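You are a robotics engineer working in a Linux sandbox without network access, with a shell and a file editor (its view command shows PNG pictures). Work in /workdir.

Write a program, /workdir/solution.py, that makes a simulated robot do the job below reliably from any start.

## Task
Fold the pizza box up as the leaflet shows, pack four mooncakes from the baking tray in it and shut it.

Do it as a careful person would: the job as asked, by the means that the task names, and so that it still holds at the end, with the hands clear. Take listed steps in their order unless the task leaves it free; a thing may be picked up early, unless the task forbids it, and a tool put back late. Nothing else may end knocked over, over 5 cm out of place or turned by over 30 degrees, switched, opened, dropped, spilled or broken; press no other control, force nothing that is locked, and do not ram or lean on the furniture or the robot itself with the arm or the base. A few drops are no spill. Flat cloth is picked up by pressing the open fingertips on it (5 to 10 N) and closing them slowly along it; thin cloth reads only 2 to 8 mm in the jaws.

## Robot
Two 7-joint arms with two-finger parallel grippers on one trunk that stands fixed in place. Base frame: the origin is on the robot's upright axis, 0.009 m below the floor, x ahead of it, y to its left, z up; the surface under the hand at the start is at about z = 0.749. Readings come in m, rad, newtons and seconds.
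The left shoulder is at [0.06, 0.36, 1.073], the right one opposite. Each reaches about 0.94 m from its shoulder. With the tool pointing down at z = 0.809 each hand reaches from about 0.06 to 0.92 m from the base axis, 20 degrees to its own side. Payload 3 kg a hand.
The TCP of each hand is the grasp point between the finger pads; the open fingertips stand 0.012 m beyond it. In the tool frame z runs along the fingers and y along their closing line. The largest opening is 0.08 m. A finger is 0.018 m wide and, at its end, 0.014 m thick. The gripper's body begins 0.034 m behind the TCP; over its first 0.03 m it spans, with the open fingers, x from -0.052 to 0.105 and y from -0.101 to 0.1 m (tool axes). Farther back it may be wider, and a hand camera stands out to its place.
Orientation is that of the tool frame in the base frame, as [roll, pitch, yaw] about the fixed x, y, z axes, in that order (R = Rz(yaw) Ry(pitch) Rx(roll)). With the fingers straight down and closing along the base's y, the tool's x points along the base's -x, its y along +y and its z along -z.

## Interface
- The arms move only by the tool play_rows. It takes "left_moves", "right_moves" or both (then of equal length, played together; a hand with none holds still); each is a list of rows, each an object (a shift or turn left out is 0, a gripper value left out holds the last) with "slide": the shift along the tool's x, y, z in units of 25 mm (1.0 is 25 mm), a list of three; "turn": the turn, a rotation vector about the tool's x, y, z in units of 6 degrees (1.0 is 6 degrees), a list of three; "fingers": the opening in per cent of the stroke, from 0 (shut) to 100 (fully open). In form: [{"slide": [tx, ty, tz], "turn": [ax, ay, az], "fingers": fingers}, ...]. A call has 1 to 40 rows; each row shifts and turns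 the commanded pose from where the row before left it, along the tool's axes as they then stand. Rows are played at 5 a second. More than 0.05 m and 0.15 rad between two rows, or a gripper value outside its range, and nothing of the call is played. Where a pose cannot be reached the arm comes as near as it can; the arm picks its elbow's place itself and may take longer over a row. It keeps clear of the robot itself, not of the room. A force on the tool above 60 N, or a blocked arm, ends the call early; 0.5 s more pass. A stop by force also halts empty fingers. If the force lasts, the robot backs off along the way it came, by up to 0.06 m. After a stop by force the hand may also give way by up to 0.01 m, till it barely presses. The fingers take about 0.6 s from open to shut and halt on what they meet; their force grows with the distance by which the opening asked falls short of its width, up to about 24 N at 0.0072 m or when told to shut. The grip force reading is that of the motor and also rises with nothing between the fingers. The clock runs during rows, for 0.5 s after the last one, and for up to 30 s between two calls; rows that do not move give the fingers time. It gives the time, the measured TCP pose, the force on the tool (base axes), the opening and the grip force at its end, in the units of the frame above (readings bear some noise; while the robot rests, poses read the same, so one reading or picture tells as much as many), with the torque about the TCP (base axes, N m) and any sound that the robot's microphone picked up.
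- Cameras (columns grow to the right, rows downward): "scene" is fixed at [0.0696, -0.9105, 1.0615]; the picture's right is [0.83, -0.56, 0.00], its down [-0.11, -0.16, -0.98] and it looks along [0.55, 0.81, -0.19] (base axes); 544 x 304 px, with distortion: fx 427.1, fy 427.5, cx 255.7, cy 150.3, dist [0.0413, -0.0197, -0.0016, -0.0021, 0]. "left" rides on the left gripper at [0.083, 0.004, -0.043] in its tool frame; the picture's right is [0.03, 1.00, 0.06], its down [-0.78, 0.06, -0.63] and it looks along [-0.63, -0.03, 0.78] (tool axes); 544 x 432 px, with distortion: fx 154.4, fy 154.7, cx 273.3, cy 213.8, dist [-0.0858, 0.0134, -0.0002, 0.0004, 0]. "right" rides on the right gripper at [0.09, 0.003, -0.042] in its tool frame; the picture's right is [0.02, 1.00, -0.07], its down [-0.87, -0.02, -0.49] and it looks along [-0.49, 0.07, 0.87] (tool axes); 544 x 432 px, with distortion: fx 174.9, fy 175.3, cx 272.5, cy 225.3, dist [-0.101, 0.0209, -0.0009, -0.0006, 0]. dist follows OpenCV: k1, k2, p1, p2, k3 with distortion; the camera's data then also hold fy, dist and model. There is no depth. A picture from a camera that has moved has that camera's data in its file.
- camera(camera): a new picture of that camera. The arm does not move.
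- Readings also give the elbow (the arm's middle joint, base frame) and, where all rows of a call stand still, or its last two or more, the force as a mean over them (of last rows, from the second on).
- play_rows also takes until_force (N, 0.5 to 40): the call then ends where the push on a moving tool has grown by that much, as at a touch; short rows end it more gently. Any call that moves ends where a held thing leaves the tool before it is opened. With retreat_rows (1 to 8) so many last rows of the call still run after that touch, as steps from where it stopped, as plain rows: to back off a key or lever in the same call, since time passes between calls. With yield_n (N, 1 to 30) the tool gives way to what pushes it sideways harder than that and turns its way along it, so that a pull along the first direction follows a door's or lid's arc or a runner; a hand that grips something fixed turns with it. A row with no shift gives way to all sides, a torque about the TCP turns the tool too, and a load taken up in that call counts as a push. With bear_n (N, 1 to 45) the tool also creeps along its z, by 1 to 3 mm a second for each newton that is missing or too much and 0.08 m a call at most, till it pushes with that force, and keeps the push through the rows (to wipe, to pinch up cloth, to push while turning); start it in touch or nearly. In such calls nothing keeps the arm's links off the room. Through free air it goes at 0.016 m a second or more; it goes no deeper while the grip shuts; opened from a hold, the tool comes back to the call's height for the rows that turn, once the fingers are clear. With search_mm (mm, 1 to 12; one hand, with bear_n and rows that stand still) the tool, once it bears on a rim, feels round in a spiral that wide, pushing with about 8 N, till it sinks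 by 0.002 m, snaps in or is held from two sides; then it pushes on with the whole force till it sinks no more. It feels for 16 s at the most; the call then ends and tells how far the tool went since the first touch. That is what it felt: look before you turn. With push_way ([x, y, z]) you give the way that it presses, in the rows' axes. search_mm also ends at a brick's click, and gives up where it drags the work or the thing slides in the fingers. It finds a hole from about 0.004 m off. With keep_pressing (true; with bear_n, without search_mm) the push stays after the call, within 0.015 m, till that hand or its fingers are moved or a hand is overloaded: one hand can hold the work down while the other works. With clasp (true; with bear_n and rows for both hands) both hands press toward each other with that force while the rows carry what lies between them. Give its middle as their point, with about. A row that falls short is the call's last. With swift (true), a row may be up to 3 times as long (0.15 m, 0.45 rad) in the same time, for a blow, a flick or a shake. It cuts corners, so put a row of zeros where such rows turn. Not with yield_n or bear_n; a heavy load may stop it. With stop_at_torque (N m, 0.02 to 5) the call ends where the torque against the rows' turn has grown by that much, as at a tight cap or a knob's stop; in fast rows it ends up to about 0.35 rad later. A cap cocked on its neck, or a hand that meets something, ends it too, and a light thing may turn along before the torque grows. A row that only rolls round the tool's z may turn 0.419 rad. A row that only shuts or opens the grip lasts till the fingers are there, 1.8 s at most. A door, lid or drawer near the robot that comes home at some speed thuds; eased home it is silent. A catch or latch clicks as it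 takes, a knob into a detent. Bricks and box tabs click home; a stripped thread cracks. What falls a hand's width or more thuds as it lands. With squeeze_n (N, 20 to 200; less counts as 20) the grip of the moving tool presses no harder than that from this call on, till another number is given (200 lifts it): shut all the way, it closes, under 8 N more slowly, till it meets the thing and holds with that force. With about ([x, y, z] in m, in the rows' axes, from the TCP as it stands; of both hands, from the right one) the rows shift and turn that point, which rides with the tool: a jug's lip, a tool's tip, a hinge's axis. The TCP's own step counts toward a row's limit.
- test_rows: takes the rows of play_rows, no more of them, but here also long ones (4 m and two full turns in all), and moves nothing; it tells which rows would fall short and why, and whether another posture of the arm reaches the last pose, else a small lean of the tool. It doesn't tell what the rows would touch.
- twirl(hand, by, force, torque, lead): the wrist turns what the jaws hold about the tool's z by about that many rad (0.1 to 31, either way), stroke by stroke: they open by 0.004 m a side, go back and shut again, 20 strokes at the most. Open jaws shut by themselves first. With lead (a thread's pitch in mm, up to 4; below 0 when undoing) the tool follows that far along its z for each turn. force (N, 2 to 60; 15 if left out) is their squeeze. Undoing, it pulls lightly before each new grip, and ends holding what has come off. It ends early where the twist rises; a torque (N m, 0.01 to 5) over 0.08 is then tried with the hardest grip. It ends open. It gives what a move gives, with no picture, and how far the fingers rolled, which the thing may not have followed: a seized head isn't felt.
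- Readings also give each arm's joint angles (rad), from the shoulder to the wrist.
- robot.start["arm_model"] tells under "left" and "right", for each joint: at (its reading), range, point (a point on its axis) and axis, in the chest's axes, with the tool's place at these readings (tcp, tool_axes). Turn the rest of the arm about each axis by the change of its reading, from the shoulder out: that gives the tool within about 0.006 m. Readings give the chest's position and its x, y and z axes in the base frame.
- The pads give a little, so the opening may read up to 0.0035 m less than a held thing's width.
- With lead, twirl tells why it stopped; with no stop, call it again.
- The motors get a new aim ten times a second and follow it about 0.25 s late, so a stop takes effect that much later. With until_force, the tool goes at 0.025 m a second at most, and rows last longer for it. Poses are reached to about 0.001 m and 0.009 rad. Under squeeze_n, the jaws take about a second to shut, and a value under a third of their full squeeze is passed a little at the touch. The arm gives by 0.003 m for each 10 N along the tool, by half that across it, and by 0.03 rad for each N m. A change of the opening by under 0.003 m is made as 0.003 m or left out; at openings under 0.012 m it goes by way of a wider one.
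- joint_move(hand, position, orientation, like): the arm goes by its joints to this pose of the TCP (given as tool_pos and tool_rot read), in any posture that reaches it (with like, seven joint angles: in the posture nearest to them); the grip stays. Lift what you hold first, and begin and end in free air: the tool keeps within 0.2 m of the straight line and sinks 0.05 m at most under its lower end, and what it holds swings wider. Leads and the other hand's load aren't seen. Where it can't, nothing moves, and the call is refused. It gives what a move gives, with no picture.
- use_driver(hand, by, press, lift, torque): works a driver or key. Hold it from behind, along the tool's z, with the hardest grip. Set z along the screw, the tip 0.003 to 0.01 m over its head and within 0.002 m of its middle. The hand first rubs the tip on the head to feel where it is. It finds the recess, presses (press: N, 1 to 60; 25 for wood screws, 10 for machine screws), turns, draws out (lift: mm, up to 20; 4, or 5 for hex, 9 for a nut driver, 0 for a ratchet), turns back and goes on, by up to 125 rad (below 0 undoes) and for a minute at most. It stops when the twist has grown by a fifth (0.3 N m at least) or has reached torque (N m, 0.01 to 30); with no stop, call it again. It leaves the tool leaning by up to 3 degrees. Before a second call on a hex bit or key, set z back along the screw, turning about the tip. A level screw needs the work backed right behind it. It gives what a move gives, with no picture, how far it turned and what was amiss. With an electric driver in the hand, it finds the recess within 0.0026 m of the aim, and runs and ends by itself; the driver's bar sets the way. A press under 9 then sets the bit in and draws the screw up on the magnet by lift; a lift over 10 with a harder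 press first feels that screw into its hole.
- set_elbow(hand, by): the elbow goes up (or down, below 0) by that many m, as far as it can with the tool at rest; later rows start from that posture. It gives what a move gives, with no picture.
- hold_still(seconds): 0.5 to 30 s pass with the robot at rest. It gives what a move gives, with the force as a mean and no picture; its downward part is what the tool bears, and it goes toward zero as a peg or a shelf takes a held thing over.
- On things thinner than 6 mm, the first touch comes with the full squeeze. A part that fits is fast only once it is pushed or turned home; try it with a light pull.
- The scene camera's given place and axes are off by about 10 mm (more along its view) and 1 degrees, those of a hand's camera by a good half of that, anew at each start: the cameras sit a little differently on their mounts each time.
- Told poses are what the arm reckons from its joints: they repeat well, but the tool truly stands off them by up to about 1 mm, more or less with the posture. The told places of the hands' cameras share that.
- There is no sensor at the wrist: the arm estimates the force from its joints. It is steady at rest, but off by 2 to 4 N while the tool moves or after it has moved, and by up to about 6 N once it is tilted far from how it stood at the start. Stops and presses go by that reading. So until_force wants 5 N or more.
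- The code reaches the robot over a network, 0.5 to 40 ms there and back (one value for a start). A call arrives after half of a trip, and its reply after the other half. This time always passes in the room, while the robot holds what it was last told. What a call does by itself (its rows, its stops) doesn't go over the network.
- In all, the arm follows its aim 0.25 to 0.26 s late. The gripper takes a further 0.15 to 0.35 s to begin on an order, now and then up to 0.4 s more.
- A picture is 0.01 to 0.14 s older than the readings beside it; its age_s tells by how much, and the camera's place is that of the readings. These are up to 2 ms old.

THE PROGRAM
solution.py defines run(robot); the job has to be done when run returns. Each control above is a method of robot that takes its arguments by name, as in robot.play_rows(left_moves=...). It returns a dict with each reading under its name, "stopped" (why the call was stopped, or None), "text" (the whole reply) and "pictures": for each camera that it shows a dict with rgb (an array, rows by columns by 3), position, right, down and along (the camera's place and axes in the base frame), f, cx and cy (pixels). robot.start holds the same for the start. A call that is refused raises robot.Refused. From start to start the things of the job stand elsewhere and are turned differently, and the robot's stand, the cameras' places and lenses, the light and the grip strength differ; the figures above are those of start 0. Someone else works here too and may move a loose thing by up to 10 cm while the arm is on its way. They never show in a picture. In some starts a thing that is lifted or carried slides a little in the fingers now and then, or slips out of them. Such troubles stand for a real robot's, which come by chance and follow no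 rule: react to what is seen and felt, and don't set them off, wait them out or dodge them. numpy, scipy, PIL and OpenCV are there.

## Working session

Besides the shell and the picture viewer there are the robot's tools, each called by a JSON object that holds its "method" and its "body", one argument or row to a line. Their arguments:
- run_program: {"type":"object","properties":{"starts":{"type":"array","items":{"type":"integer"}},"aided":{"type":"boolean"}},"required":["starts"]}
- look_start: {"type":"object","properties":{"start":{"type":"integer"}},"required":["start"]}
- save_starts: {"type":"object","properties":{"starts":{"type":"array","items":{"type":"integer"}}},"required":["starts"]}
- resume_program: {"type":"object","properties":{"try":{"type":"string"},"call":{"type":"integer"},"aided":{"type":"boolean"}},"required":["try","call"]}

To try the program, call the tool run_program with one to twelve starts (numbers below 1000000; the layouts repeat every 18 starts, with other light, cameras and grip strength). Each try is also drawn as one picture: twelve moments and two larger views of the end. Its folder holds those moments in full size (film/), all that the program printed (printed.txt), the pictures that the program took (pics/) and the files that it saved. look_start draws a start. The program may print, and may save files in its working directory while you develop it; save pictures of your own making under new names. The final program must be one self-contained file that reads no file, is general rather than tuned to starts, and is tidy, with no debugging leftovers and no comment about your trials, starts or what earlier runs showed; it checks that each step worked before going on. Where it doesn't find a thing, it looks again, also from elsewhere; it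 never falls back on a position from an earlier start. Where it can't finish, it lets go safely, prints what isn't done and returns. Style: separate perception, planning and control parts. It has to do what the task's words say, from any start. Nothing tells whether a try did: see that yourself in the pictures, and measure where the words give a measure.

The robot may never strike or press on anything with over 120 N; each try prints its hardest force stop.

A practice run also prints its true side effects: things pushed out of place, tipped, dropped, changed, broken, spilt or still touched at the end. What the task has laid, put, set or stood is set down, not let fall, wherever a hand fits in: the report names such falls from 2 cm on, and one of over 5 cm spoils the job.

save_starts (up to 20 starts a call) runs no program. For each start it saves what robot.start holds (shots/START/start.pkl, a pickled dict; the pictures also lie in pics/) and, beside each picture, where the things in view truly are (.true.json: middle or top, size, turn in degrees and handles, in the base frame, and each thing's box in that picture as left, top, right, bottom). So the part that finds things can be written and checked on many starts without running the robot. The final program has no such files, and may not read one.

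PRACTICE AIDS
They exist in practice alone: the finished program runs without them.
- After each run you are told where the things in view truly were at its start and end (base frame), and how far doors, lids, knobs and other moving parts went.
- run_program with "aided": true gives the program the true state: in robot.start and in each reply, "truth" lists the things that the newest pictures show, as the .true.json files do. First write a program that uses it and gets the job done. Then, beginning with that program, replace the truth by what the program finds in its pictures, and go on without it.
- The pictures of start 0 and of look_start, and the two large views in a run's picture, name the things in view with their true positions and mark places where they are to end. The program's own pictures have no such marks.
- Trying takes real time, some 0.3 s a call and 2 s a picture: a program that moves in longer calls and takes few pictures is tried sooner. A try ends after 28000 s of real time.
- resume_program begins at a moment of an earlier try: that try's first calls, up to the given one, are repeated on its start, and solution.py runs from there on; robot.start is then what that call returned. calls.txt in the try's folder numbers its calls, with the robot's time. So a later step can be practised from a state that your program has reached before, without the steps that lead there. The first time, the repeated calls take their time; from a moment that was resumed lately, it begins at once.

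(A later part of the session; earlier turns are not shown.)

```bash
cd /workdir && cat src/steps.py
```

```text
# ---------------------------------------------------------------------------
# Planning: the steps of the leaflet
# ---------------------------------------------------------------------------

QUARTERS = (0.25, 0.5, 0.75, 1.0)


def on_arc(angle, along):
    """Outward distance from the crease, and height, of the point `along` a raised panel's outer face."""
    return along * cos(angle) + SKIN * sin(angle), SKIN + along * sin(angle) - SKIN * cos(angle)


def about(point, motion):
    return shift(*point) @ motion @ inverse(shift(*point))


def side_hold(angle=90.0, z=0.0):
    """The right hand's grip on the far side."""
    return shift(z=z) @ about((0, HALF_WIDTH, SKIN), turn("x", angle - 90)) @ tool((53, HALF_WIDTH, 16), 0, 20, 0)


def tipped(angle):
    """The box tipped forward over its front edge."""
    return about((-88, 0, 0), turn("y", -angle))


def front_hold(angle=0.0, z=0.0):
    """The left hand's grip on the front wall."""
    return shift(z=z) @ tipped(angle) @ tool((-83, 10, 13), -90)


def lid_frame(back, lid, tip=0.0):
    """Frame at the middle of the lid's crease, with x along the lid and z to its inner side."""
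    return tipped(tip) @ shift(HALF_LENGTH, 0, SKIN) @ turn("y", -back) @ shift(WALL) @ turn("y", -lid)


def slide_blank(work, side, bearings, route):
    """Sets the shut hands into two opposite notches of the flat blank and takes it along a route."""
    def nested(z, play):
        for edges, bearing in zip(NOTCHES, bearings):
            pose = tool((0, 0, z), bearing)
            corners, normals = np.moveaxis(np.multiply(edges, (1.0, side)), 1, 0)
            off = play + np.abs(normals @ pose[:2, :2]) @ (9.0, 14.0)
            yield shift(*np.linalg.solve(normals, dot(corners, normals) + off)) @ pose

    def both(z, play, speed):
        work.together(*([pose] for pose in nested(z, play)), speed)

    for hand, pose in zip(HANDS, nested(110, 2.5)):
        work.reach(hand, pose, 0.0)
    work.look(HANDS)
    both(7, 2.5, 100)
    for hand in HANDS:
        work.feel_table(hand)
    both(1.4, 2.5, 30)
    both(1.4, 0.0, 15)
    work.carry(route)
    both(4, 2.5, 15)
    both(130, 2.5, 150)
    work.look(HANDS)


def plan_slide(kinematics, scene, box, goal):
    """Arguments of slide_blank that bring the blank to the frame `goal`, or as far as there is room."""
    start, z = place_of(box.frame), goal[2, 3]
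    way = place_of(goal) - start
    bends = places_round(0.0, (50.0, 50.0, 0.3 * way[2]), (1, 1, 1))
    bends, parts = np.tile(bends, (3, 1)), np.repeat((1.0, 0.6, 0.3), len(bends))
    route = [frames_at(start + parts[:, None] * share * (way + 2 * (1 - share) * bends), z)
             for share in np.linspace(0.1, 1.0, 10)]
    options = []
    for side, *bearings in itertools.product((FAR, NEAR), (-130.0, -90.0, -50.0), (-130.0, -90.0, -50.0)):
        trial = Rehearsal(kinematics, scene, frames_at(start + 0 * bends, z), box)
        cost = (trial.cost(slide_blank, side, bearings, route) + 0.6 * np.sqrt(1.0 - parts)
                + 0.001 * np.abs(np.add(bearings, 90.0)).sum() + 0.0002 * np.abs(bends).sum(axis=1)
                + 0.005 * max(side * way[2], 0.0))
        options.append((cost.min(), side, bearings, [frames[cost.argmin()] for frames in route]))
    return min(options, key=lambda option: option[0])[1:]


def crease_sides(work):
    """Holds the far side down and levers the rest up, so that a finger gets under the near side."""
    def press(z):
        return tool((10, 108, z), 90, 8, 90, tip=(8, 0, 12))

    def lever(angle, along):
        out, z = on_arc(angle, along)
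        return tool((-10, HALF_WIDTH - out, z), 180, min(1.2 * angle, 50), -90, tip=(0, 14, 12))

    def scoop(out, z):
        return tool((-50, HALF_WIDTH - out, z), 180, 35, -90, tip=(0, -30, 12))

    def held(tilt, angle):
        y, z = HALF_WIDTH * (1 - 2 * cos(tilt)), SKIN + 2 * HALF_WIDTH * sin(tilt)
        return tool((-50, y - 28 * cos(angle), z + 28 * sin(angle)), 180, 90 - angle, -90, tip=(0, 0, 0)) @ turn("y", -10)

    work.reach(LEFT, tool((-150, -20, 190), 180), FULL_OPENING)
    work.reach(RIGHT, tool((170, 70, 170), 90), FULL_OPENING, 40.0)
    work.look(HANDS)
    work.go(RIGHT, [shift(150) @ press(100), press(20)])
    work.go(LEFT, [shift(-100, 0, 100) @ lever(0, 220), shift(z=7) @ lever(0, 220)], opening=0.0)
    work.feel_table(LEFT)
    work.go(RIGHT, [press(-9)], 40)
    work.go(LEFT, [shift(z=1) @ lever(0, along) for along in (220, 205)], 20)
    work.go(LEFT, [lever(angle, 205) for angle in np.arange(1.5, 45.1, 1.5)], 60)
    work.wait(3.0)
    work.go(LEFT, [lever(angle, 205) for angle in range(42, 16, -3)] + [lever(17, 225)], 60)
    work.go(LEFT, [scoop(232, 60), scoop(222, 9)], 100, opening=60.0)
    work.go(LEFT, [scoop(203, 9), scoop(199, 22), scoop(189, 52), held(20, 55)], 50)
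    work.pinch(LEFT, "near side")
    work.go(RIGHT, [press(10), press(70)], 60)
    work.go(LEFT, [held(tilt, 65 - tilt / 2) for tilt in (15, 10, 5, 0)], 60)
    work.expect({"near side": 63.0, "far side": 18.0})


def raise_sides(work):
    """Stands the far side up and takes hold of it, then bends the near side over until it stays up."""
    def scoop(y, z):
        return tool((50, y, z), 0, tip=(0, -30, 12))

    def push(out, z):
        return tool((-20, -HALF_WIDTH - out, z), 180, 10, 180, tip=(0, 14, 12))

    work.reach(RIGHT, scoop(125, 100), 60.0, 40.0)
    work.look([RIGHT], {"far side": 8.0, "near side": 4.0})
    start = work.box.angles["far side"]
    work.require(start > 5.0, "the far side has not been creased")
    path = [(140.0, 60.0), (140.0, max(2.0, WALL * sin(start) - 9))]
    path += [(HALF_WIDTH + on_arc(angle, WALL - 2.5 * cos(angle))[0], max(2.0, WALL * sin(angle) - 9))
             for angle in np.linspace(start, 80.0, 9)]
    work.go(RIGHT, [scoop(*point) for point in path[:2]], 100)
    work.go(RIGHT, [scoop(*point) for point in path[2:]], 50)
    work.grip(RIGHT, 24.0)
    work.go(RIGHT, [side_hold(z=23), side_hold()], 60)
    work.pinch(RIGHT, "far side")
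    work.grip(LEFT, 50.0)
    work.go(RIGHT, [side_hold(z=-2)], 40)
    work.by(LEFT, (0, -25, 8), 100)
    work.by(LEFT, (0, -10, 35), 100)
    work.go(LEFT, [push(58, 65), push(54, 12)], opening=0.0)
    work.go(LEFT, [push(40, 16), push(23, 32)] + [push(*on_arc(angle, 37)) for angle in (90, 110, 125, 135, 146)], 60)
    work.wait(6.0)
    work.go(LEFT, [push(*on_arc(angle, 37)) for angle in (135, 120, 100)] + [push(30, 35)], 80)
    work.expect({"near side": 84.0, "far side": 90.0})


def fold_front_ears(work):
    def finger(side, wall, angle, lean):
        up = np.array([0.0, side * cos(wall), sin(wall)])
        inward = np.array([0.0, -side * sin(wall), cos(wall)])
        along = np.array([-cos(angle), 0.0, 0.0]) + sin(angle) * inward
        facing = np.array([sin(angle), cos(angle) * inward[1], 0.0])
        facing /= np.linalg.norm(facing)
        spot = np.array([-EAR_ROOT, side * HALF_WIDTH, SKIN - 4.0]) + 22.0 * up + 38.0 * along
        return tool(spot - facing * (SKIN + np.abs(facing) @ (9.0, 14.0, 0.0)), 180, lean, 180)

    work.go(LEFT, [tool((-60, -135, 90), 180, 10, 180), tool((-150, -50, 130), 180, 10, 180)], opening=FULL_OPENING)
    work.look([LEFT], {"near side": 10.0, "near front ear": 10.0, "near back ear": 10.0})
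    work.require(work.box.angles["near side"] > 60.0, "the near side does not stay up")
    for side, wall, lean, y in ((NEAR, min(work.box.angles["near side"], 78.0), 10, -130), (FAR, 90.0, 15, 110)):
        work.go(LEFT, [tool((-120, y, z), 180, lean, 180) for z in (80, 24)], opening=0.0)
        work.go(LEFT, [finger(side, wall, angle, lean) for angle in range(min(5, 10 * side), 141, 15)], 60)
        work.wait(2.0)
        work.go(LEFT, [finger(side, wall, angle, lean) for angle in (120, 100, 80, 60)], 100)
        work.by(LEFT, (0, 0, 60))
    work.expect({"near front ear": 76.0, "far front ear": 76.0})


def raise_front(work):
    """Lifts the box by its far side to get a finger under the front wall's end, and bends that wall up."""
    def lifted(height):
        return shift(z=height) @ about((0, HALF_WIDTH, 0), turn("x", np.degrees(np.arcsin(0.45 * height / HALF_WIDTH))))

    def scoop(x, z):
        return lifted(47) @ tool((x, 40, z), -90, 35, 180, tip=(0, 25, 12))

    def held(front, inner):
        angles, lengths = np.array([front, (front + inner) / 2, inner]), (WALL, WALL_TOP, 26.0)
        point = (-HALF_LENGTH - cos(angles) @ lengths, 40, SKIN + sin(angles) @ lengths)
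        return tool(point, -90, 90 - inner, 180, tip=(0, 0, 0))

    work.go(LEFT, [tool((-190, 60, 130), 180, 15, 180)])
    work.go(RIGHT, [side_hold(80, 10), side_hold(68, 47)], 60)
    work.reach(LEFT, scoop(-205, 70), 50.0)
    work.go(LEFT, [scoop(-205, -14)])
    work.go(LEFT, [scoop(-180, -14), scoop(-177, 0), lifted(47) @ held(12, 55)], 40)
    work.pinch(LEFT, "front wall")
    work.together([lifted(47 - 47 * t) @ held(12 + 28 * t, 55 + 7 * t) for t in QUARTERS],
                  [side_hold(68, 47 - 49 * t) for t in QUARTERS], 40)
    work.grip(LEFT, 16.0)
    work.pinch(LEFT, "front wall")
    work.go(LEFT, [held(40 + 50 * t, 62 + 30 * t) for t in QUARTERS], 40)
    work.go(RIGHT, [side_hold(z=-2)], 40)
    work.go(LEFT, [held(90 - 45 * t, 90 - 30 * t) for t in QUARTERS], 60)
    work.grip(LEFT, 44.0)
    work.go(LEFT, [held(45, 60) @ shift(z=-60)], 100)
    work.expect({"front": 41.0, "top": 5.0, "inner": 8.0, "near side": 74.0, "near front ear": 70.0, "far front ear": 85.0})


def lock_front(work):
    """Rolls the inner wall over the ears, squeezes it flat and presses its tabs home with the palm."""
    def knuckle(x, z, lean=35.0):
        return tool((x - HALF_LENGTH, 10, z + SKIN), -90, lean, 180, tip=(0, -36, 12))

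    def astride(x, z, lean=0.0):
        return tool((x, 10, z), -90, lean, 180)

    work.go(LEFT, [knuckle(-98, 99)], 100, opening=44.0)
    work.look([LEFT], {"front": 10.0, "top": 6.0, "inner": 4.0, "near side": 8.0})
    work.require(work.box.angles["front"] > 25.0, "the front wall does not stay up")
    work.go(LEFT, [knuckle(-98, 99), knuckle(-88, 58)], 100)
    work.go(LEFT, [knuckle(-92 * cos(angle), 92 * sin(angle)) for angle in (45, 60, 75, 90)], 60)
    work.go(LEFT, [knuckle(along * sin(angle) - SKIN * cos(angle), WALL + along * cos(angle) + SKIN * sin(angle), lean)
                   for angle, along, lean in ((20, 45, 30), (45, 47, 20), (65, 48, 8), (78, 49, 0))], 30)
    work.go(LEFT, [astride(-69, 56), astride(-69, 38), astride(-72, 32), astride(-75, 23)], 15)
    work.go(LEFT, [astride(-75, 22)], 20, opening=28.0)
    work.go(LEFT, [astride(-77, 14), astride(-82, 13)], 15)
    work.pinch(LEFT, "front wall", (7.0, 26.0))
    for _ in range(3):
        if work.opening[LEFT] > 12.5:
            work.go(LEFT, [astride(-82, 14 + 0.3 * max(lean, 0), lean) for lean in (0, 5, 9, 0, -4, 0)], 20, spin=8.0)
            work.pinch(LEFT, "front wall", (7.0, 26.0))
    for depth in (-2.0, -6.0, -10.0):
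        work.grip(LEFT, 15.0)
        work.go(LEFT, [astride(-82, depth)], 15)
        work.pinch(LEFT, "front wall", (7.0, 26.0))
    work.wait(3.0)
    work.grip(LEFT, 16.0)
    work.go(LEFT, [front_hold()], 20)
    work.pinch(LEFT, "front wall", (7.0, 12.5))
    work.require(work.clicks() >= 2, "the tabs did not click home")
    work.go(LEFT, [front_hold(z=-2)], 20)
    work.expect({"front": 90.0, "top": 81.0, "inner": 99.0, "near side": 90.0, "near front ear": 90.0, "far front ear": 90.0})
    work.grip(RIGHT, 30.0)
    work.by(RIGHT, (10, 0, 55))


def fold_back_ear(work, side):
    """Turns a back ear in with one finger, then squeezes it against its side so that it stays square."""
    def finger(angle, z=28.0):
        off = SKIN + 9 * abs(sin(angle)) + 7 * abs(cos(angle))
        point = (EAR_ROOT + 32 * cos(angle) + off * sin(angle), side * (HALF_WIDTH - 32 * sin(angle) + off * cos(angle)), z)
        return about(point, turn("x", min(side, 0) * (90 - angle) / 9)) @ tool(point, 0, 25, 0, tip=(0, side * 27, 12))

    def astride(x, opening, z=28.0):
        return tool((x, side * (HALF_WIDTH + SKIN - opening / 2), z), 0, 25, 0)

    work.reach(RIGHT, tool((170, 30, 120), 0, 20, 0), FULL_OPENING)
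    work.look([RIGHT], {SIDE_NAME[side] + " back ear": 10.0})
    start = min(work.box.angles[SIDE_NAME[side] + " back ear"], 0.0) - 15.0
    work.go(RIGHT, [finger(start, 65), finger(start)], opening=40.0)
    work.go(RIGHT, [finger(angle) for angle in range(-15, 91, 15)] + [astride(60, 32)], 80)
    work.go(RIGHT, [astride(60, 17)], 15, opening=17.0)
    work.wait(1.5)
    work.go(RIGHT, [astride(60, 32)], 15, opening=40.0)
    work.go(RIGHT, [astride(95, 32), astride(95, 32, 65)], 100)
    work.expect({SIDE_NAME[side] + " back ear": 88.0})


def wing_hold(side, angle, slant=5.0, back=0.0):
    """The right hand on a wing's free corner, in the lid's frame."""
    return (shift(134 + back, side * LID_HALF_WIDTH) @ turn("x", side * angle) @ shift(y=side * 27)
            @ turn("x", side * (slant - 90)) @ tool((0, 0, 0), 0, 50, 0, tip=(0, 0, 0)))


def bend_held_wing(work, side, lid):
    work.go(RIGHT, [lid @ wing_hold(side, angle) for angle in (45, 60, 75, 90, 100)], 60)
    work.go(RIGHT, [lid @ wing_hold(side, angle, 0) for angle in (90, 70, 50)], 60)
    work.grip(RIGHT, 60.0)
    work.go(RIGHT, [lid @ wing_hold(side, 50, 0, 70), shift(z=20) @ lid @ wing_hold(side, 90, 0, 100)], 120)
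    work.expect({SIDE_NAME[side] + " wing": 51.0})


def crease_back(work):
    """Tips the box forward to get hold of the far wing, stands the back wall up by it, and bends that wing in."""
    hanging = lid_frame(-2, -1, 25)
    work.reach(RIGHT, tool((370, 40, 240), 0, 25, 0), 70.0)
    work.go(LEFT, [front_hold(5, 4), front_hold(12, 4), front_hold(25)], 60)
    work.go(RIGHT, [hanging @ wing_hold(FAR, 0, 45, 60)])
    work.go(RIGHT, [hanging @ wing_hold(FAR, 0, 45)], 60)
    work.pinch(RIGHT, "far wing")
    work.together([front_hold(25 - 25 * t, -2 * t) for t in QUARTERS],
                  [lid_frame(45 * t, 0, 25 - 25 * t) @ wing_hold(FAR, 35) for t in QUARTERS], 60)
    work.go(RIGHT, [lid_frame(back, 5) @ wing_hold(FAR, 62 - 0.6 * back) for back in (55, 65, 75, 85, 90)], 60)
    work.wait(1.0)
    work.go(RIGHT, [lid_frame(back, 3) @ wing_hold(FAR, 62 - 0.6 * back) for back in (80, 70, 60, 45)], 60)
    bend_held_wing(work, FAR, lid_frame(40, 2))
    work.expect({"back": 31.0})


def look_at_lid(work, spread):
    work.reach(RIGHT, tool((390, 50, 260), 0, 20, 0), FULL_OPENING)
    work.look([RIGHT], {"back": 10.0, "lid": 4.0, **spread})
    return work.box.angles["back"], work.box.angles["lid"]


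def crease_near_wing(work):
    lid = lid_frame(*look_at_lid(work, {"far wing": 15.0}))
    work.require(work.box.angles["back"] > 14.0, "the back wall does not stay up")
    work.go(RIGHT, [lid @ wing_hold(NEAR, 90, 0, 110), lid @ wing_hold(NEAR, 0, 45, 70)], opening=70.0)
    work.go(RIGHT, [lid @ wing_hold(NEAR, 0, 45)], 60)
    work.pinch(RIGHT, "near wing")
    bend_held_wing(work, NEAR, lid)


def crease_flap(work):
    def held(angle, slant, back=0.0):
        return shift(LID_LENGTH) @ turn("y", -angle) @ tool((26, 0, 0), -90, 90 - slant, 0, tip=(0, 0, back))

    back, hinge = look_at_lid(work, {"far wing": 8.0, "near wing": 15.0})
    lid = lid_frame(back, hinge)
    work.go(RIGHT, [lid @ held(0, 25, 90), lid @ held(0, 25, 45)], opening=60.0)
    work.go(RIGHT, [lid @ held(0, 25)], 60)
    work.pinch(RIGHT, "flap")
    work.go(RIGHT, [lid_frame(back - 12 * t, hinge) @ held(20 + 85 * t, 5) for t in (0,) + QUARTERS], 60)
    work.go(RIGHT, [lid_frame(back - 12 * t, hinge) @ held(52 + 53 * t, 5 * t) for t in (0.5, 0)], 60)
    work.grip(RIGHT, 50.0)
    work.go(RIGHT, [lid @ held(52, 0, 70)], 100)
    work.expect({"flap": 52.0})


def lay_lid_down(work):
    back, _ = look_at_lid(work, {"flap": 15.0})
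    work.reach(RIGHT, lid_frame(back + 25, 0) @ tool((115, 0, SKIN), 0, 20, 0), 0.0)
    work.go(RIGHT, [lid_frame(angle, 0) @ tool((120, 0, SKIN), 0, angle / 2, 0) for angle in np.linspace(back, 0, 4)], 100)
    work.wait(5.0)
    work.by(RIGHT, (0, 0, 110))
    work.expect({"back": 1.0, "lid": 0.0})


def square_wing(work, side, angle=164.0):
    """With one finger on the lid, swings the other against a wing and holds it folded over to `angle`."""
    def compass(out, z, sink=5.0):
        lean = np.degrees(np.arcsin((z - CARD) / 94.0))
        span = 94.0 * cos(lean)
        swing = np.degrees(np.arctan2(9.0, span) + np.arcsin((LID_HALF_WIDTH + out - 28.0) / np.hypot(span, 9.0)))
        return tool((LID_ROOT + 30, side * 28, CARD - sink), side * (swing - 90), lean + 0.3 * max(sink, 0.0),
                    180 + side * swing, tip=(0, side * 54, 12))

    over = [(18, 27), (5, 31), on_arc(105, 31), on_arc(120, 31), on_arc(135, 32), on_arc(150, 33), on_arc(angle, 33)]
    work.reach(RIGHT, compass(36, 17, -110), FULL_OPENING)
    work.look([RIGHT], {"back": 4.0, "far wing": 8.0, "near wing": 8.0})
    work.go(RIGHT, [compass(36, 17, -5)], 100)
    work.go(RIGHT, [compass(36, 17)], 30)
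    work.go(RIGHT, [compass(*point) for point in [(29, 20)] + over], 40, spin=20.0)
    work.wait(8.0)
    work.go(RIGHT, [compass(*point) for point in over[-2::-1]], 60, spin=30.0)
    work.go(RIGHT, [compass(18, 27, -100)], 100)
    work.expect({SIDE_NAME[side] + " wing": 93.0})
    work.look([RIGHT], {"back": 4.0, "far wing": 8.0, "near wing": 8.0})


def behind_lid(back, lid, along, lean, camera=0.0, tip=0.0, gap=0.0, corner=0.0):
    """The right hand with a fingertip's edge against the lid's outer face; it rolls about a point of that edge."""
    return tool(apply(lid_frame(back, lid, tip), (along, 0, -SKIN - gap)), camera, lean, 0, tip=(-9, corner, 12))


def raise_lid(work):
    """Tips the box forward to get the fingers under the lid, and stands the back wall up for good."""
    under = behind_lid(-3, 0, 140, 75, tip=25, gap=12)
    work.go(RIGHT, [tool((300, 0, 150), 0, 20, 0)], opening=0.0)
    work.reach(RIGHT, shift(130, 0, 10) @ under)
    work.go(LEFT, [front_hold(5, 3), front_hold(15, 3), front_hold(25)], 60)
    work.go(RIGHT, [shift(60, 0, 10) @ under, under], 80)
    work.together([front_hold(25 - 25 * t, -2 * t) for t in QUARTERS],
                  [behind_lid(50 * t, 0, 140, 75 - 15 * t, tip=25 - 25 * t) for t in QUARTERS], 60)
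    work.go(RIGHT, [behind_lid(back, lid, 140, 60) for back, lid in ((60, 1), (70, 2), (80, 3), (90, 8))], 80)
    work.wait(6.0)
    work.go(RIGHT, [behind_lid(back, 0, 140, 65) for back in (80, 70, 60, 50, 40, 30)], 80)
    work.by(RIGHT, (100, 0, 40))
    work.expect({"back": 40.0, "lid": 0.0})
    work.require(look_at_lid(work, {})[0] > 25.0, "the back wall does not stay up")


CAKE_GRIP = 9.5
SLOTS = ((30.0, 30.0), (30.0, -30.0), (-30.0, 30.0), (-30.0, -30.0))


def slot_bearing(slot):
    """Bearing with which the fingers pass between the cakes beside a slot."""
    return 180.0 + 45.0 * np.sign(slot[0] * slot[1])


def cake_hold(slot, z):
    return tool((*slot, z), slot_bearing(slot))


def look_inside(work):
    work.reach(LEFT, tool((10, 0, 150), 180), FULL_OPENING)
    work.look([LEFT], {"back": 6.0})


def visit_slots(work):
    look_inside(work)
    for slot in SLOTS:
        work.reach(LEFT, cake_hold(slot, CARD + CAKE_GRIP), 56.0)


def choose_grip(arm, scene, cakes, wanted):
    """The left hand's pose on that one of the wanted cakes where arm and fingers have most room."""
    poses = np.array([tool(foot + (0.0, 0.0, CAKE_GRIP), bearing) for foot in wanted for bearing in range(40, 231, 10)])
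    joints, miss = arm.solve(poses, SWIVEL[LEFT])
    middles, radii = arm.balls(joints)
    others = np.abs(apply(inverse(poses), cakes.feet)[..., :2])
    gaps = np.linalg.norm((np.abs(others - (0.0, cakes.radius + 12.5)) - (9.0, 8.0)).clip(0), axis=2) - cakes.radius
    gaps[others.max(axis=2) < 1.0] = np.inf
    rooms = np.array([(arm.margin(joints) - miss) / 16.0, (scene.clearance(middles) - radii).min(axis=1) / 25.0,
                      gaps.min(axis=1) / 12.0])
    return poses[(((1.0 - rooms).clip(0) ** 2).sum(axis=0) + 0.0005 * np.abs(yaw_of(poses) % 360 - 160)).argmin()]


def shut_lid(work):
    """The left hand stops the box and tucks the flap in while the right one brings the lid down."""
    def stop(x, z, lean=65.0):
        return tool((x, 0, z), 0, lean, 180, tip=(9, 0, 12))

    def span(lid, x=0.0, z=40.0):
        slope = 90.0 - lid
        lean = slope + np.degrees(np.arcsin((SKIN + (WALL + SKIN - z) * cos(slope) - SKIN * sin(slope)) / FULL_OPENING))
        return tool((HALF_LENGTH + SKIN + x, -9, z), -90, lean, 0, tip=(0, -40, 12))

    def on_flap(angle):
        x, _, z = apply(lid_frame(90, 70) @ shift(LID_LENGTH) @ turn("y", -angle), (26, 0, -SKIN))
        return stop(x, z, 55)

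    work.reach(LEFT, stop(-110, 120), 70.0)
    back = look_at_lid(work, {})[0] - 9.0
    work.go(LEFT, [stop(-100, 46)])
    work.go(LEFT, [stop(-88, 46)], 30)
    work.go(RIGHT, [behind_lid(back, 0, along, 63, corner=54) for along in (250, 145)])
    work.go(RIGHT, [behind_lid(*stage, corner=54) for stage in (
        (50, 0, 145, 63), (55, 0, 145, 65, -30), (60, 0, 145, 67, -60), (65, 0, 145, 70, -90), (77, 1, 140, 70, -90),
        (88, 4, 120, 70, -90), (90, 10, 102, 66, -90), (90, 20, 92, 60, -90), (90, 28, 88, 56, -90))], 80)
    work.go(RIGHT, [span(36, 8, 45), span(45, 3), span(55), span(62), span(70)], 60)
    work.go(LEFT, [stop(-118, 46), stop(-115, 85, 55), stop(-100, 98, 55)], 60)
    work.go(LEFT, [on_flap(angle) for angle in (60, 80, 100, 112)], 30)
    work.together([stop(-72, 70, 55)], [span(79.5)], 20)
    work.go(LEFT, [stop(-100, 75, 55)], 30)
    work.go(RIGHT, [span(85), span(92)], 30)
    work.wait(8.0)
    work.go(RIGHT, [span(86), span(84, 8), span(84, 10, 100)], 30)
    work.expect({"back": 88.0, "lid": 93.0, "flap": 86.0, "near wing": 92.0, "far wing": 92.0})
```

```bash
cd /workdir && cat src/control.py src/job.py src/dev.py
```

```text
# ---------------------------------------------------------------------------
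# Control
# ---------------------------------------------------------------------------

ROWS_A_SECOND, ROWS_A_CALL = 5.0, 40


class Arms:
    """Plays paths of tool poses in the base frame and keeps the latest readings."""

    def __init__(self, robot, kinematics):
        self.robot = robot
        self.kinematics = kinematics
        self.reading = robot.start
        self.aim = {hand: self.pose(hand) for hand in HANDS}
        self.holding = dict.fromkeys(HANDS, False)
        self.clicks = 0

    def pose(self, hand):
        pose = shift(*np.multiply(self.reading[hand + "_tool_pos"], 1000.0))
        pose[:3, :3] = Rotation.from_euler("xyz", self.reading[hand + "_tool_rot"]).as_matrix()
        return pose

    def joints(self, hand):
        return np.array(self.reading[hand + "_joint angles"], float)

    def opening(self, hand):
        return 1000.0 * self.reading[hand + "_gripper_width"]

    def squeeze(self, hand):
        return self.reading[hand + "_finger_force"]

    def lag(self, hand):
        """How far the tool is held off its aim."""
        return self.pose(hand)[:3, 3] - self.aim[hand][:3, 3]

    def settle(self, hand):
        """Takes the pose of a free hand as its aim, if the two have come apart."""
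        if np.linalg.norm(self.lag(hand)) > 2.2:
            self.aim[hand] = self.pose(hand)

    def _note(self, reply):
        self.reading = reply
        self.clicks += reply["text"].count("click")

    def _rows(self, hand, poses):
        return [{"slide": (apply(inverse(a), b[:3, 3]) / 25.0).tolist(), "turn": (rotation_between(a, b) / 6.0).tolist()}
                for a, b in zip([self.aim[hand]] + poses, poses)]

    def move(self, paths, speed=200.0, spin=40.0, opening=None, **options):
        """Moves the hands along {hand: [poses]} at `speed` mm/s and `spin` degrees/s at most."""
        steps = cut_paths(self.aim, paths, speed / ROWS_A_SECOND, spin / ROWS_A_SECOND)
        while any(steps.values()):
            rows = {hand + "_moves": self._rows(hand, poses[:ROWS_A_CALL]) for hand, poses in steps.items()}
            if opening is not None:
                for moves in rows.values():
                    moves[0]["fingers"] = 100.0 * opening / FULL_OPENING
            self._note(self.robot.play_rows(**rows, **options))
            short = self.reading["stopped"] or ("out of reach" in self.reading["text"] and "out of reach")
            for hand, poses in steps.items():
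                self.aim[hand] = self.pose(hand) if short else poses[:ROWS_A_CALL][-1]
            brushed = short and re.search(r"row (\d+) \((\w+) hand\): the held thing left", short)
            if short and (not brushed or self.holding[brushed[2]]):
                raise Stopped("a move ended early (%s)" % short)
            steps = {hand: poses[int(brushed[1]) if brushed else ROWS_A_CALL:] for hand, poses in steps.items()}

    def grip(self, hand, opening, holding=False):
        self._note(self.robot.play_rows(**{hand + "_moves": [{"fingers": 100.0 * opening / FULL_OPENING}, {}, {}]}))
        self.holding[hand] = holding
        if self.reading["stopped"]:
            self.aim[hand] = self.pose(hand)

    def wait(self, seconds):
        self._note(self.robot.hold_still(seconds=seconds))

    def reach(self, hand, pose, opening=None, swivel=None):
        """Goes straight to a pose, rolling the wrist the way its range allows, and takes the planned posture."""
        arm, start = self.kinematics[hand], self.aim[hand]
        posture, _ = arm.solve(pose, swivel or SWIVEL[hand])
        roll = wrap(yaw_of(inverse(start) @ pose))
        needed = -arm.side * np.degrees(posture[6] - self.joints(hand)[6])
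        roll += 360.0 * round((needed - roll) / 360.0)
        self.move({hand: [blend(start, pose @ turn("z", -roll), share) @ turn("z", share * roll)
                          for share in (1 / 3, 2 / 3, 1.0)]}, opening=opening)
        if np.abs(posture - self.joints(hand)).max() > 0.12:
            with contextlib.suppress(self.robot.Refused):
                self._note(self.robot.joint_move(
                    hand=hand, position=(pose[:3, 3] / 1000.0).tolist(), like=posture.tolist(),
                    orientation=Rotation.from_matrix(pose[:3, :3]).as_euler("xyz").tolist()))

    def feel_down(self, hand, depth):
        """Lowers a hand until it touches, and gives the height of its tips there; None if it touches nothing."""
        try:
            self.move({hand: [shift(z=-depth) @ self.aim[hand]]}, 15.0, until_force=7.0)
        except Stopped:
            self.move({hand: [shift(z=-2.5) @ self.aim[hand]]}, 15.0)
            if self.lag(hand)[2] > 1.3:
                return apply(self.pose(hand), TIP)[2]
        return None


class Eyes:
    """Takes the hands' pictures and keeps what has been learnt about the cameras' mounts."""

    def __init__(self, arms, pictures):
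        self.arms = arms
        self.mounts = {hand: inverse(arms.pose(hand)) @ camera_pose(pictures[hand]) for hand in HANDS}
        self.corrections = {hand: np.zeros(6) for hand in HANDS}

    def view(self, hand, picture=None):
        arms, other = self.arms, RIGHT if hand == LEFT else LEFT
        hiding = [shape for each in HANDS for shape in gripper_shapes(arms.pose(each), arms.opening(each))]
        hiding += [middle + 1.15 * radius * BALL for middle, radius in zip(*arms.kinematics[other].balls(arms.joints(other)))]
        return View(picture or arms.robot.camera(camera=hand)["pictures"][hand], self.corrections[hand], hiding)

    def look_at(self, hand, target, bearing, slant, distance):
        self.arms.reach(hand, looking(self.mounts[hand], target, bearing, slant, distance), FULL_OPENING)
        return self.view(hand)


class Bench(Work):
    """Carries the steps out with the robot."""

    def __init__(self, arms, eyes, box):
        super().__init__(box, {hand: inverse(box.frame) @ arms.aim[hand] for hand in HANDS})
        self.arms, self.eyes = arms, eyes
        self.slip = {}
        self.level = dict.fromkeys(HANDS, 0.0)

    def _in_base(self, hand, pose):
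        return self.box.frame @ shift(z=self.level[hand]) @ pose @ self.slip.get(hand, np.eye(4))

    def believe(self, box):
        """Takes a new measure of the box; a hand that holds it goes on holding it where it does."""
        self.box = box
        for hand, aim in self.arms.aim.items():
            if hand in self.slip:
                self.slip[hand] = self.slip[hand] @ inverse(self._in_base(hand, self.last[hand])) @ aim
            else:
                self.last[hand] = inverse(self._in_base(hand, np.eye(4))) @ aim

    def play(self, paths, speed, spin=40.0, opening=None):
        self.arms.move({hand: [self._in_base(hand, pose) for pose in path] for hand, path in paths.items()},
                       speed, spin, opening)
        super().play(paths, speed, spin, opening)

    def reach(self, hand, pose, opening=None, swivel=None):
        self.arms.reach(hand, self._in_base(hand, pose), opening, swivel)
        super().reach(hand, pose, opening)

    def carry(self, route):
        paths = {hand: [frame @ inverse(self.box.frame) @ self.arms.aim[hand] for frame in route] for hand in HANDS}
        self.arms.move(paths, 60.0, 15.0)
        self.box = Box(route[-1], self.box.angles)

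    def grip(self, hand, opening):
        self.arms.grip(hand, opening)
        self.last[hand] = self.last[hand] @ self.slip.pop(hand, np.eye(4))
        super().grip(hand, opening)

    def pinch(self, hand, part, thickness=(1.5, 5.0)):
        self.arms.grip(hand, 0.0, holding=True)
        self.slip.setdefault(hand, np.eye(4))
        self.opening[hand] = self.arms.opening(hand)
        self.require(thickness[0] < self.opening[hand] < thickness[1], "the fingers missed the " + part)

    def wait(self, seconds):
        self.arms.wait(seconds)

    def feel_table(self, hand):
        height = self.arms.feel_down(hand, 12.0)
        level = 0.0 if height is None else max(height - self.box.frame[2, 3], -1.5)
        self.go(hand, [self.last[hand]], 30)
        self.require(level < 2.4, "the fingers came down on the blank")
        self.level[hand] = level

    def clicks(self):
        return self.arms.clicks

    def look(self, hands, spread=()):
        views = [self.eyes.view(hand) for hand in hands]
        for hand in hands:
            self.arms.settle(hand)
        play = 1.0 if self.slip else 3.0
        narrow = {"x": play, "y": play, "yaw": play / 2, **dict(spread)}
        box, _, share = fit_outline(views, self.box, narrow)
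        if share < 0.6:
            for hand in hands:
                self.by(hand, (0, 0, 60))
                views.append(self.eyes.view(hand))
                self.by(hand, (0, 0, -60))
            wide = {name: 3.0 * size for name, size in narrow.items()}
            if not self.slip:
                wide.update(x=50.0, y=50.0, yaw=12.0)
            box, _, share = fit_outline(views, search_box(views, self.box, wide), narrow)
        self.require(share > 0.45, "the box does not look as it should")
        self.believe(box)

    def require(self, condition, problem):
        if not condition:
            raise Failed(problem)


class Packer:
    """Takes the cakes into the box with the left hand."""

    def __init__(self, work, scene):
        self.work, self.scene, self.arms, self.eyes = work, scene, work.arms, work.eyes
        self.table = work.box.frame[2, 3]
        self.size = ()
        self.gap = None

    def _in_box(self, point):
        return np.abs(apply(inverse(self.work.box.frame), point)[:2]).max() < HALF_WIDTH

    def _foot(self, middle):
        point = np.array([*middle, self.table])
        in_tray = np.all(np.abs(apply(inverse(self.scene.tray), point)[:2]) < TRAY_HALF)
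        return point + (0.0, 0.0, TRAY_FLOOR * in_tray + CARD * self._in_box(point))

    def _see(self, views, spread=()):
        """The cakes that the views show, or None."""
        feet = [self._foot(middle) for middle, score in search_cakes(views[:1], self.table) if score > 0.4]
        spread = {**{(axis, number): 5.0 for axis in "xy" for number in range(len(feet))}, **dict(spread)}
        return fit_outline(views, Cakes(feet, *self.size), spread)[0] if feet else None

    def _loose(self, cakes):
        return [foot for foot in (cakes.feet if cakes else ()) if not self._in_box(foot)]

    def packed(self):
        """Places, in the box's frame, of the cakes that lie in it."""
        work = self.work
        look_inside(work)
        cakes = self._see([self.eyes.view(LEFT)])
        return [apply(inverse(work.box.frame), foot)[:2] for foot in (cakes.feet if cakes else ()) if self._in_box(foot)]

    def find(self):
        """Looks for cakes outside the box: on the tray first, then on the way from it to the box."""
        tray, box = self.scene.tray[:3, 3], apply(self.work.box.frame, (-120, 0, 0))
        for share, bearing in ((0.0, 180), (0.5, 150), (1.0, 110), (0.0, 120)):
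            views = [self.eyes.look_at(LEFT, tray + share * (box - tray), bearing, 10, 230)]
            cakes = self._see(views)
            if self._loose(cakes) and not self.size:
                middle = np.mean(self._loose(cakes), axis=0)
                views += [self.eyes.look_at(LEFT, middle, *sight) for sight in ((200, 30, 170), (110, 20, 160))]
                cakes = self._see(views, {"radius": 2.0, "height": 2.0})
                self.size, self.gap = (cakes.radius, cakes.height), 2 * cakes.radius - 3.0
            if self._loose(cakes):
                return cakes
        raise Failed("no further cake was found")

    def approach(self, cakes):
        """Comes over a cake until it lies still under the fingers; gives the pose that grips it."""
        for _ in range(5):
            pose = choose_grip(self.arms.kinematics[LEFT], self.scene, cakes, self._loose(cakes))
            self.arms.reach(LEFT, shift(z=36) @ pose, 2 * cakes.radius + 11.0)
            cakes = self._see([self.eyes.view(LEFT)])
            for foot in self._loose(cakes):
                off = (foot - pose[:3, 3])[:2]
                if np.linalg.norm(off) < 5.0:
                    return shift(*off) @ pose
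            self.arms.move({LEFT: [shift(z=100) @ pose]})
            cakes = self.find()
        raise Failed("no cake lay where it had been seen")

    def take(self, pose):
        """Grips a cake no harder than needed: the gap is narrowed from try to try until the fingers feel it."""
        arms = self.arms
        arms.move({LEFT: [shift(z=20) @ pose, pose]}, 60.0)
        for _ in range(4):
            arms.grip(LEFT, arms.opening(LEFT) - round(arms.opening(LEFT) - self.gap) + 0.35, holding=True)
            if arms.squeeze(LEFT) > 1.3:
                return
            arms.grip(LEFT, self.gap + 11.0)
            self.gap -= 1.0
        self.gap += 4.0
        raise Stopped("the fingers did not feel the cake")

    def put(self, slot):
        work = self.work
        hold = cake_hold(slot, 0.0)
        outside = shift(-140.0 - slot[0]) @ hold
        self.arms.move({LEFT: [shift(z=36) @ self.arms.aim[LEFT]]}, 80.0)
        work.reach(LEFT, shift(z=48) @ outside)
        work.go(LEFT, [shift(z=70) @ outside, shift(z=70) @ hold], 150)
        work.go(LEFT, [cake_hold(slot, CARD + CAKE_GRIP)], 60)

    def let_go(self):
        arms = self.arms
        arms.grip(LEFT, self.gap + 10.0)
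        arms.move({LEFT: [shift(z=self.table + 100.0 - arms.aim[LEFT][2, 3]) @ arms.aim[LEFT]]}, 100.0)

    def pack(self):
        for _ in range(2 * len(SLOTS) + 1):
            packed = self.packed()
            if len(packed) == len(SLOTS):
                return
            slot = max(SLOTS, key=lambda slot: min([np.linalg.norm(place - slot) for place in packed] + [54.0]))
            pose = self.approach(self.find())
            with contextlib.suppress(Stopped):
                self.take(pose)
                self.put(slot)
            self.let_go()
        raise Failed("not all cakes have come into the box")
# ---------------------------------------------------------------------------
# The job
# ---------------------------------------------------------------------------

ROUGH_TABLE = 740.0
PARKED = {LEFT: tool((490, 330, 1030), 180), RIGHT: tool((490, -560, 1030), 180)}


class Job:
    def __init__(self, robot):
        self.kinematics = {hand: Kinematics(robot.start, hand) for hand in HANDS}
        self.arms = Arms(robot, self.kinematics)
        self.eyes = Eyes(self.arms, robot.start["pictures"])
        self.table = self.scene = self.work = None

    def stages(self):
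        walls = [(raise_front,), (lock_front,)]
        sides = [(crease_sides,), (raise_sides,), (fold_front_ears,)]
        closing = [(raise_lid,), (visit_slots,), (shut_lid,)]
        return [
            ("find the things", self.survey),
            ("lay the blank ready", lambda: self.lay_out(sides + walls)),
            ("crease the sides", lambda: crease_sides(self.work)),
            ("raise the sides", lambda: raise_sides(self.work)),
            ("fold the front ears in", lambda: fold_front_ears(self.work)),
            ("raise the front wall", lambda: self.perform(walls, 1)),
            ("lock the inner wall", lambda: lock_front(self.work)),
            ("fold the back ears in", lambda: self.perform([(fold_back_ear, FAR), (fold_back_ear, NEAR)])),
            ("crease the back wall and the far wing", lambda: self.perform([(crease_back,)])),
            ("crease the near wing", lambda: self.perform([(crease_near_wing,)])),
            ("crease the flap", lambda: self.perform([(crease_flap,), (lay_lid_down,)])),
            ("square the wings", lambda: self.perform([(square_wing, FAR), (square_wing, NEAR)])),
            ("raise the back wall", lambda: self.perform(closing, 1)),
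            ("pack the cakes", self.pack),
            ("shut the lid", lambda: shut_lid(self.work)),
            ("check", self.check),
        ]

    def find_blank(self):
        """Rough frame of the blank, from where the hands are or else from other places."""
        views = [self.eyes.view(hand) for hand in HANDS]
        for y in (-250.0, -450.0, -50.0):
            frame, score = search_blank(views, ROUGH_TABLE)
            if score > 0.45:
                return frame
            self.arms.reach(LEFT, PARKED[LEFT])
            views.append(self.eyes.look_at(RIGHT, (540.0, y, ROUGH_TABLE), 180, 18, 360))
        raise Failed("the blank was not found")

    def survey(self):
        """Finds the table, the blank, the leaflet and the tray, and how the cameras sit on the hands."""
        arms, eyes, frame = self.arms, self.eyes, self.find_blank()
        arms.reach(LEFT, PARKED[LEFT])
        x, y, _ = apply(frame, (-40, 0, 0))
        arms.reach(RIGHT, tool((np.clip(530.0, x - 50, x + 50), y, ROUGH_TABLE + 45), 190), 0.0)
        top = arms.feel_down(RIGHT, 65.0)
        if top is None:
            raise Failed("nothing was felt where the blank should be")
        self.table = top - CARD
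        arms.move({RIGHT: [shift(z=100) @ arms.aim[RIGHT]]})
        y = frame[1, 3]
        views = [eyes.look_at(RIGHT, (535.0, y - 70, self.table), *sight)
                 for sight in ((350, 5, 270), (270, 15, 330), (130, 15, 290), (180, 18, 350))]
        views.append(eyes.look_at(RIGHT, (800.0, -100.0, self.table + 100), 180, 55, 350))
        arms.reach(RIGHT, PARKED[RIGHT])
        views += [eyes.view(RIGHT), eyes.look_at(LEFT, (560.0, y + 370, self.table), 180, 20, 330),
                  eyes.look_at(LEFT, (760.0, 0.0, self.table + 100), 165, 55, 380)]
        views += [eyes.look_at(LEFT, (510.0, max(y - 20, -200.0), self.table), *sight)
                  for sight in ((20, 10, 260), (90, 25, 330), (170, 20, 330))]
        box, _, share = fit_outline(views, Box(search_blank(views, self.table)[0]), {"x": 20.0, "y": 20.0, "yaw": 5.0},
                                    list(eyes.corrections.values()))
        if share < 0.8:
            raise Failed("the blank does not look the same from all sides")
        leaflet, score = search_leaflet(views, self.table)
        if score < 0.45:
            raise Failed("the leaflet was not found")
        edges = [search_table_edge(views, self.table, 0.0, PLAN[..., 0] < box.frame[0, 3]),
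                 search_table_edge(views, self.table, 90.0, PLAN[..., 1] < box.frame[1, 3] - 350.0)]
        if edges[0][1] < 0.3:
            raise Failed("the table's edge was not found")
        cakes = [middle for middle, _ in search_cakes(views, self.table)]
        above = eyes.look_at(LEFT, (*np.median(cakes, axis=0), self.table), 180, 10, 280)
        tray, score = search_tray([above], self.table, cakes)
        if score < 0.3:
            raise Failed("the baking tray was not found")
        self.scene = Scene([edge for edge, score in edges if score > 0.3], leaflet, tray)
        self.work = Bench(arms, eyes, box)

    def lay_out(self, steps):
        """Slides the flat blank to where there is room for the first steps."""
        work = self.work
        goal = choose_place(self.kinematics, self.scene, work, steps, held=False)
        for _ in range(4):
            if np.all(np.abs(place_of(work.box.frame) - place_of(goal)) < (7.0, 12.0, 2.5)):
                return
            slide_blank(work, *plan_slide(self.kinematics, self.scene, work.box, goal))

    def perform(self, steps, count=None):
        """Takes the held box to where the steps have room, and does the first `count` of them."""
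        work = self.work
        goal = choose_place(self.kinematics, self.scene, work, steps, held=True)
        if not np.allclose(work.box.frame, goal, atol=0.01):
            work.carry([shift(z=4) @ blend(work.box.frame, goal, share) for share in (0.0,) + QUARTERS] + [goal])
        for step, *arguments in steps[:count]:
            step(work, *arguments)

    def pack(self):
        self.work.grip(LEFT, 30.0)
        self.work.by(LEFT, (0, 0, 110))
        Packer(self.work, self.scene).pack()

    def check(self):
        work = self.work
        work.by(RIGHT, (150, 0, 60))
        work.by(LEFT, (-20, 0, 50))
        work.reach(LEFT, tool((-60, -60, 150), 210), FULL_OPENING)
        work.look([LEFT], {"back": 3.0, "lid": 6.0})

    def let_go(self):
        """Sets down what the hands hold, opens them and lifts them clear."""
        arms = self.arms
        for hand in HANDS:
            with contextlib.suppress(Failed):
                arms.grip(hand, min(arms.opening(hand) + 20.0, FULL_OPENING))
                arms.move({hand: [shift(z=40) @ arms.aim[hand] @ shift(z=-60)]}, 60.0)


def run(robot):
    job = Job(robot)
    stages = job.stages()
    for number, (_, stage) in enumerate(stages):
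        try:
            stage()
        except (Failed, robot.Refused) as problem:
            job.let_go()
            print("Stopped: %s.  Not done: %s." % (problem, "; ".join(name for name, _ in stages[number:])))
            return
import pickle, base64, time
np.set_printoptions(precision=1,suppress=True,linewidth=200)
NAMES={'left side':'LS','right side':'RS','left front ear':'LFE','right front ear':'RFE','front wall':'FW','wall top':'WT','inner wall':'IW','left back ear':'LBE','right back ear':'RBE','back wall':'BW','lid':'LID','left lid wing':'LW','right lid wing':'RW','lid flap':'FL'}
MINE=dict(zip(['far side','near side','far front ear','near front ear','front','top','inner','far back ear','near back ear','back','lid','far wing','near wing','flap'],NAMES))
LOG=[]
def log(*a): LOG.append(' '.join(map(str,a))); open('log.txt','a').write(LOG[-1]+'\n')
class Spy:
    def __init__(s,robot,n0=0):
        s._r=robot; s.cakes=[]; s.n=n0; s.T={}; s.live=set(); s.k=0; s.start=robot.start; s.Refused=robot.Refused; s.last=robot.start; s._u(robot.start); s.job=None
    def _u(s,r):
        if 'truth' in r:
            s.live=set(); s.cakes=[t for t in r['truth'] if t['name']=='mooncake']
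            for t in r['truth']:
                k=t['name'].replace('pizza box ',''); s.T[k]=t; s.live.add(k)
    def __getattr__(s,name):
        f=getattr(s._r,name)
        def g(**kw):
            s.n+=1; r=f(**kw); s._u(r)
            if name=='camera':
                w=s.job and s.job.work
                pickle.dump({**r,'state':{k:v for k,v in s.last.items() if k not in('pictures','truth')},'n':s.n,'box':w and (w.box.frame,w.box.angles),'mounts':s.job.eyes.corrections},open('P%03d.pkl'%s.n,'wb'))
            elif 'left_tool_pos' in r: s.last=r
            return r
        return g
def ang(s):
    T=s.T; w=s.job.work
    if 'pizza box' not in T or not w: return ''
    b=T['pizza box']; d=apply(inverse(w.box.frame),np.array(b['centre'])*1000)
    hide='LS RS LFE RFE FW WT IW'.split() if w.box.angles['top']>80 else []
    return '#%.0f,%.0f,%.0f y%.0f t%s '%(*d,wrap(b['yaw']+90-yaw_of(w.box.frame)),b['tilt'])+' '.join(f"{v}{'' if k in s.live else '~'}{T[k]['now']:.0f}" for k,v in NAMES.items() if k in T and abs(T[k]['now'])>1.5 and v not in hide)
def show(a,h):
    s=a.robot; B=s.job.work.box.frame if s.job.work else np.eye(4); R=B[:3,:3].T; f=lambda v,n=0:','.join(f'{x:.{n}f}' for x in v)
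    ex=[l[:150] for l in a.reading['text'].split('\n') if l and not l.startswith(('time','left_','right_','chest','left joints','right joints'))]
    log(s.n,h[0],f(apply(inverse(B)@a.pose(h),TIP)),'e',f(R@a.lag(h),1),'F',f(R@a.reading[h+'_ft_force']),'w%.1f/%.1f'%(a.opening(h),a.squeeze(h)) if 38<a.opening(h)<54 and h==LEFT else 'w%.0f'%a.opening(h),ang(s),*ex)
def wrapm(cls,name,after):
    o=getattr(cls,name)
    def g(s,*a,**k):
        try: return o(s,*a,**k)
        finally: after(s,*a,**k)
    setattr(cls,name,g)
wrapm(Arms,'move',lambda s,p,*a,**k:[show(s,h) for h in p])
wrapm(Arms,'grip',lambda s,h,*a,**k:show(s,h))
wrapm(Arms,'wait',lambda s,t:log(s.robot.n,'wait',ang(s.robot)))
_fit=fit_outline
def fit_outline(*a,**k):
    global FIT
    FIT=_fit(*a,**k); return FIT
def looked(w,hands,spread=(),*a,**k):
    s=w.arms.robot; log(s.n,'LOOK %.2f'%FIT[2],ang(s).split(' t')[0],*['%s=%.0f(%s)±%.0f'%(NAMES[MINE[k]],FIT[0].angles[k],'%.0f'%s.T[MINE[k]]['now'] if MINE[k] in s.live else '?',FIT[1][k]) for k in spread if k in MINE])
wrapm(Bench,'look',looked)
_see=Packer._see
def see(p,views,*a):
    c=_see(p,views,*a); s=p.arms.robot; T=np.array([t['centre'] for t in s.cakes]).reshape(-1,3)*1000
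    log(s.n,'CAKES',c and '%.2f D%.1f h%.1f'%(FIT[2],2*c.radius,c.height),s.cakes[:1] and s.cakes[0]['size'],len(T),'scores',*['%.2f'%x[1] for x in search_cakes(views[:1],p.table)],'err',*['%.1f'%np.linalg.norm((T-f)[:,:2],axis=1).min() for f in (c.feet if c and len(T) else ())])
    return c
Packer._see=see
def run(robot):
    st=pickle.loads(base64.b64decode(STATE)) if STATE else None
    spy=Spy(robot,st['n'] if st else 0)
    if st:
        job=Job.__new__(Job); spy.job=job; job.work=None; spy.T={**st['T'],**spy.T}; spy.start=spy.last=st['reading']
        job.kinematics={h:Kinematics(st['start'],h) for h in HANDS}; job.arms=Arms(spy,job.kinematics); job.arms.aim=st['aim']
        job.eyes=Eyes.__new__(Eyes); job.eyes.arms=job.arms; job.eyes.__dict__.update(st['eyes']); job.table=st['table']; job.scene=Scene(*st['scene'])
        job.work=Bench(job.arms,job.eyes,Box(*st['box'])); job.work.__dict__.update(st['work']); start=st['start']
    else:
        job=Job(spy); spy.job=job; start={k:v for k,v in robot.start.items() if k in('arm_model','chest position','chest axes')}
    t0=time.time()
    for i,(name,stage) in enumerate(job.stages()):
        if st and i<st['i']: continue
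        if i>UPTO: break
        w=job.work
        if w:
            pickle.dump(dict(i=i,n=spy.n,T=spy.T,start=start,reading={k:v for k,v in job.arms.reading.items() if k not in('pictures','truth')},aim=job.arms.aim,eyes={k:v for k,v in job.eyes.__dict__.items() if k!='arms'},table=job.table,scene=(job.scene.edges,job.scene.leaflet,job.scene.tray),box=(w.box.frame,w.box.angles),work={k:v for k,v in w.__dict__.items() if k not in('arms','eyes','box')}),open('mark_%d.pkl'%i,'wb'))
        log('==',i,name,spy.n,place_of(w.box.frame) if w else '')
        try: stage()
        except (Failed,robot.Refused) as e:
            log('FAILED',e); print('FAILED',i,name,e); print('\n'.join(LOG[-4:-1]))
            for c in ('left','right','scene'): spy.camera(camera=c)
            return
    print('done',LOG[-1])
```

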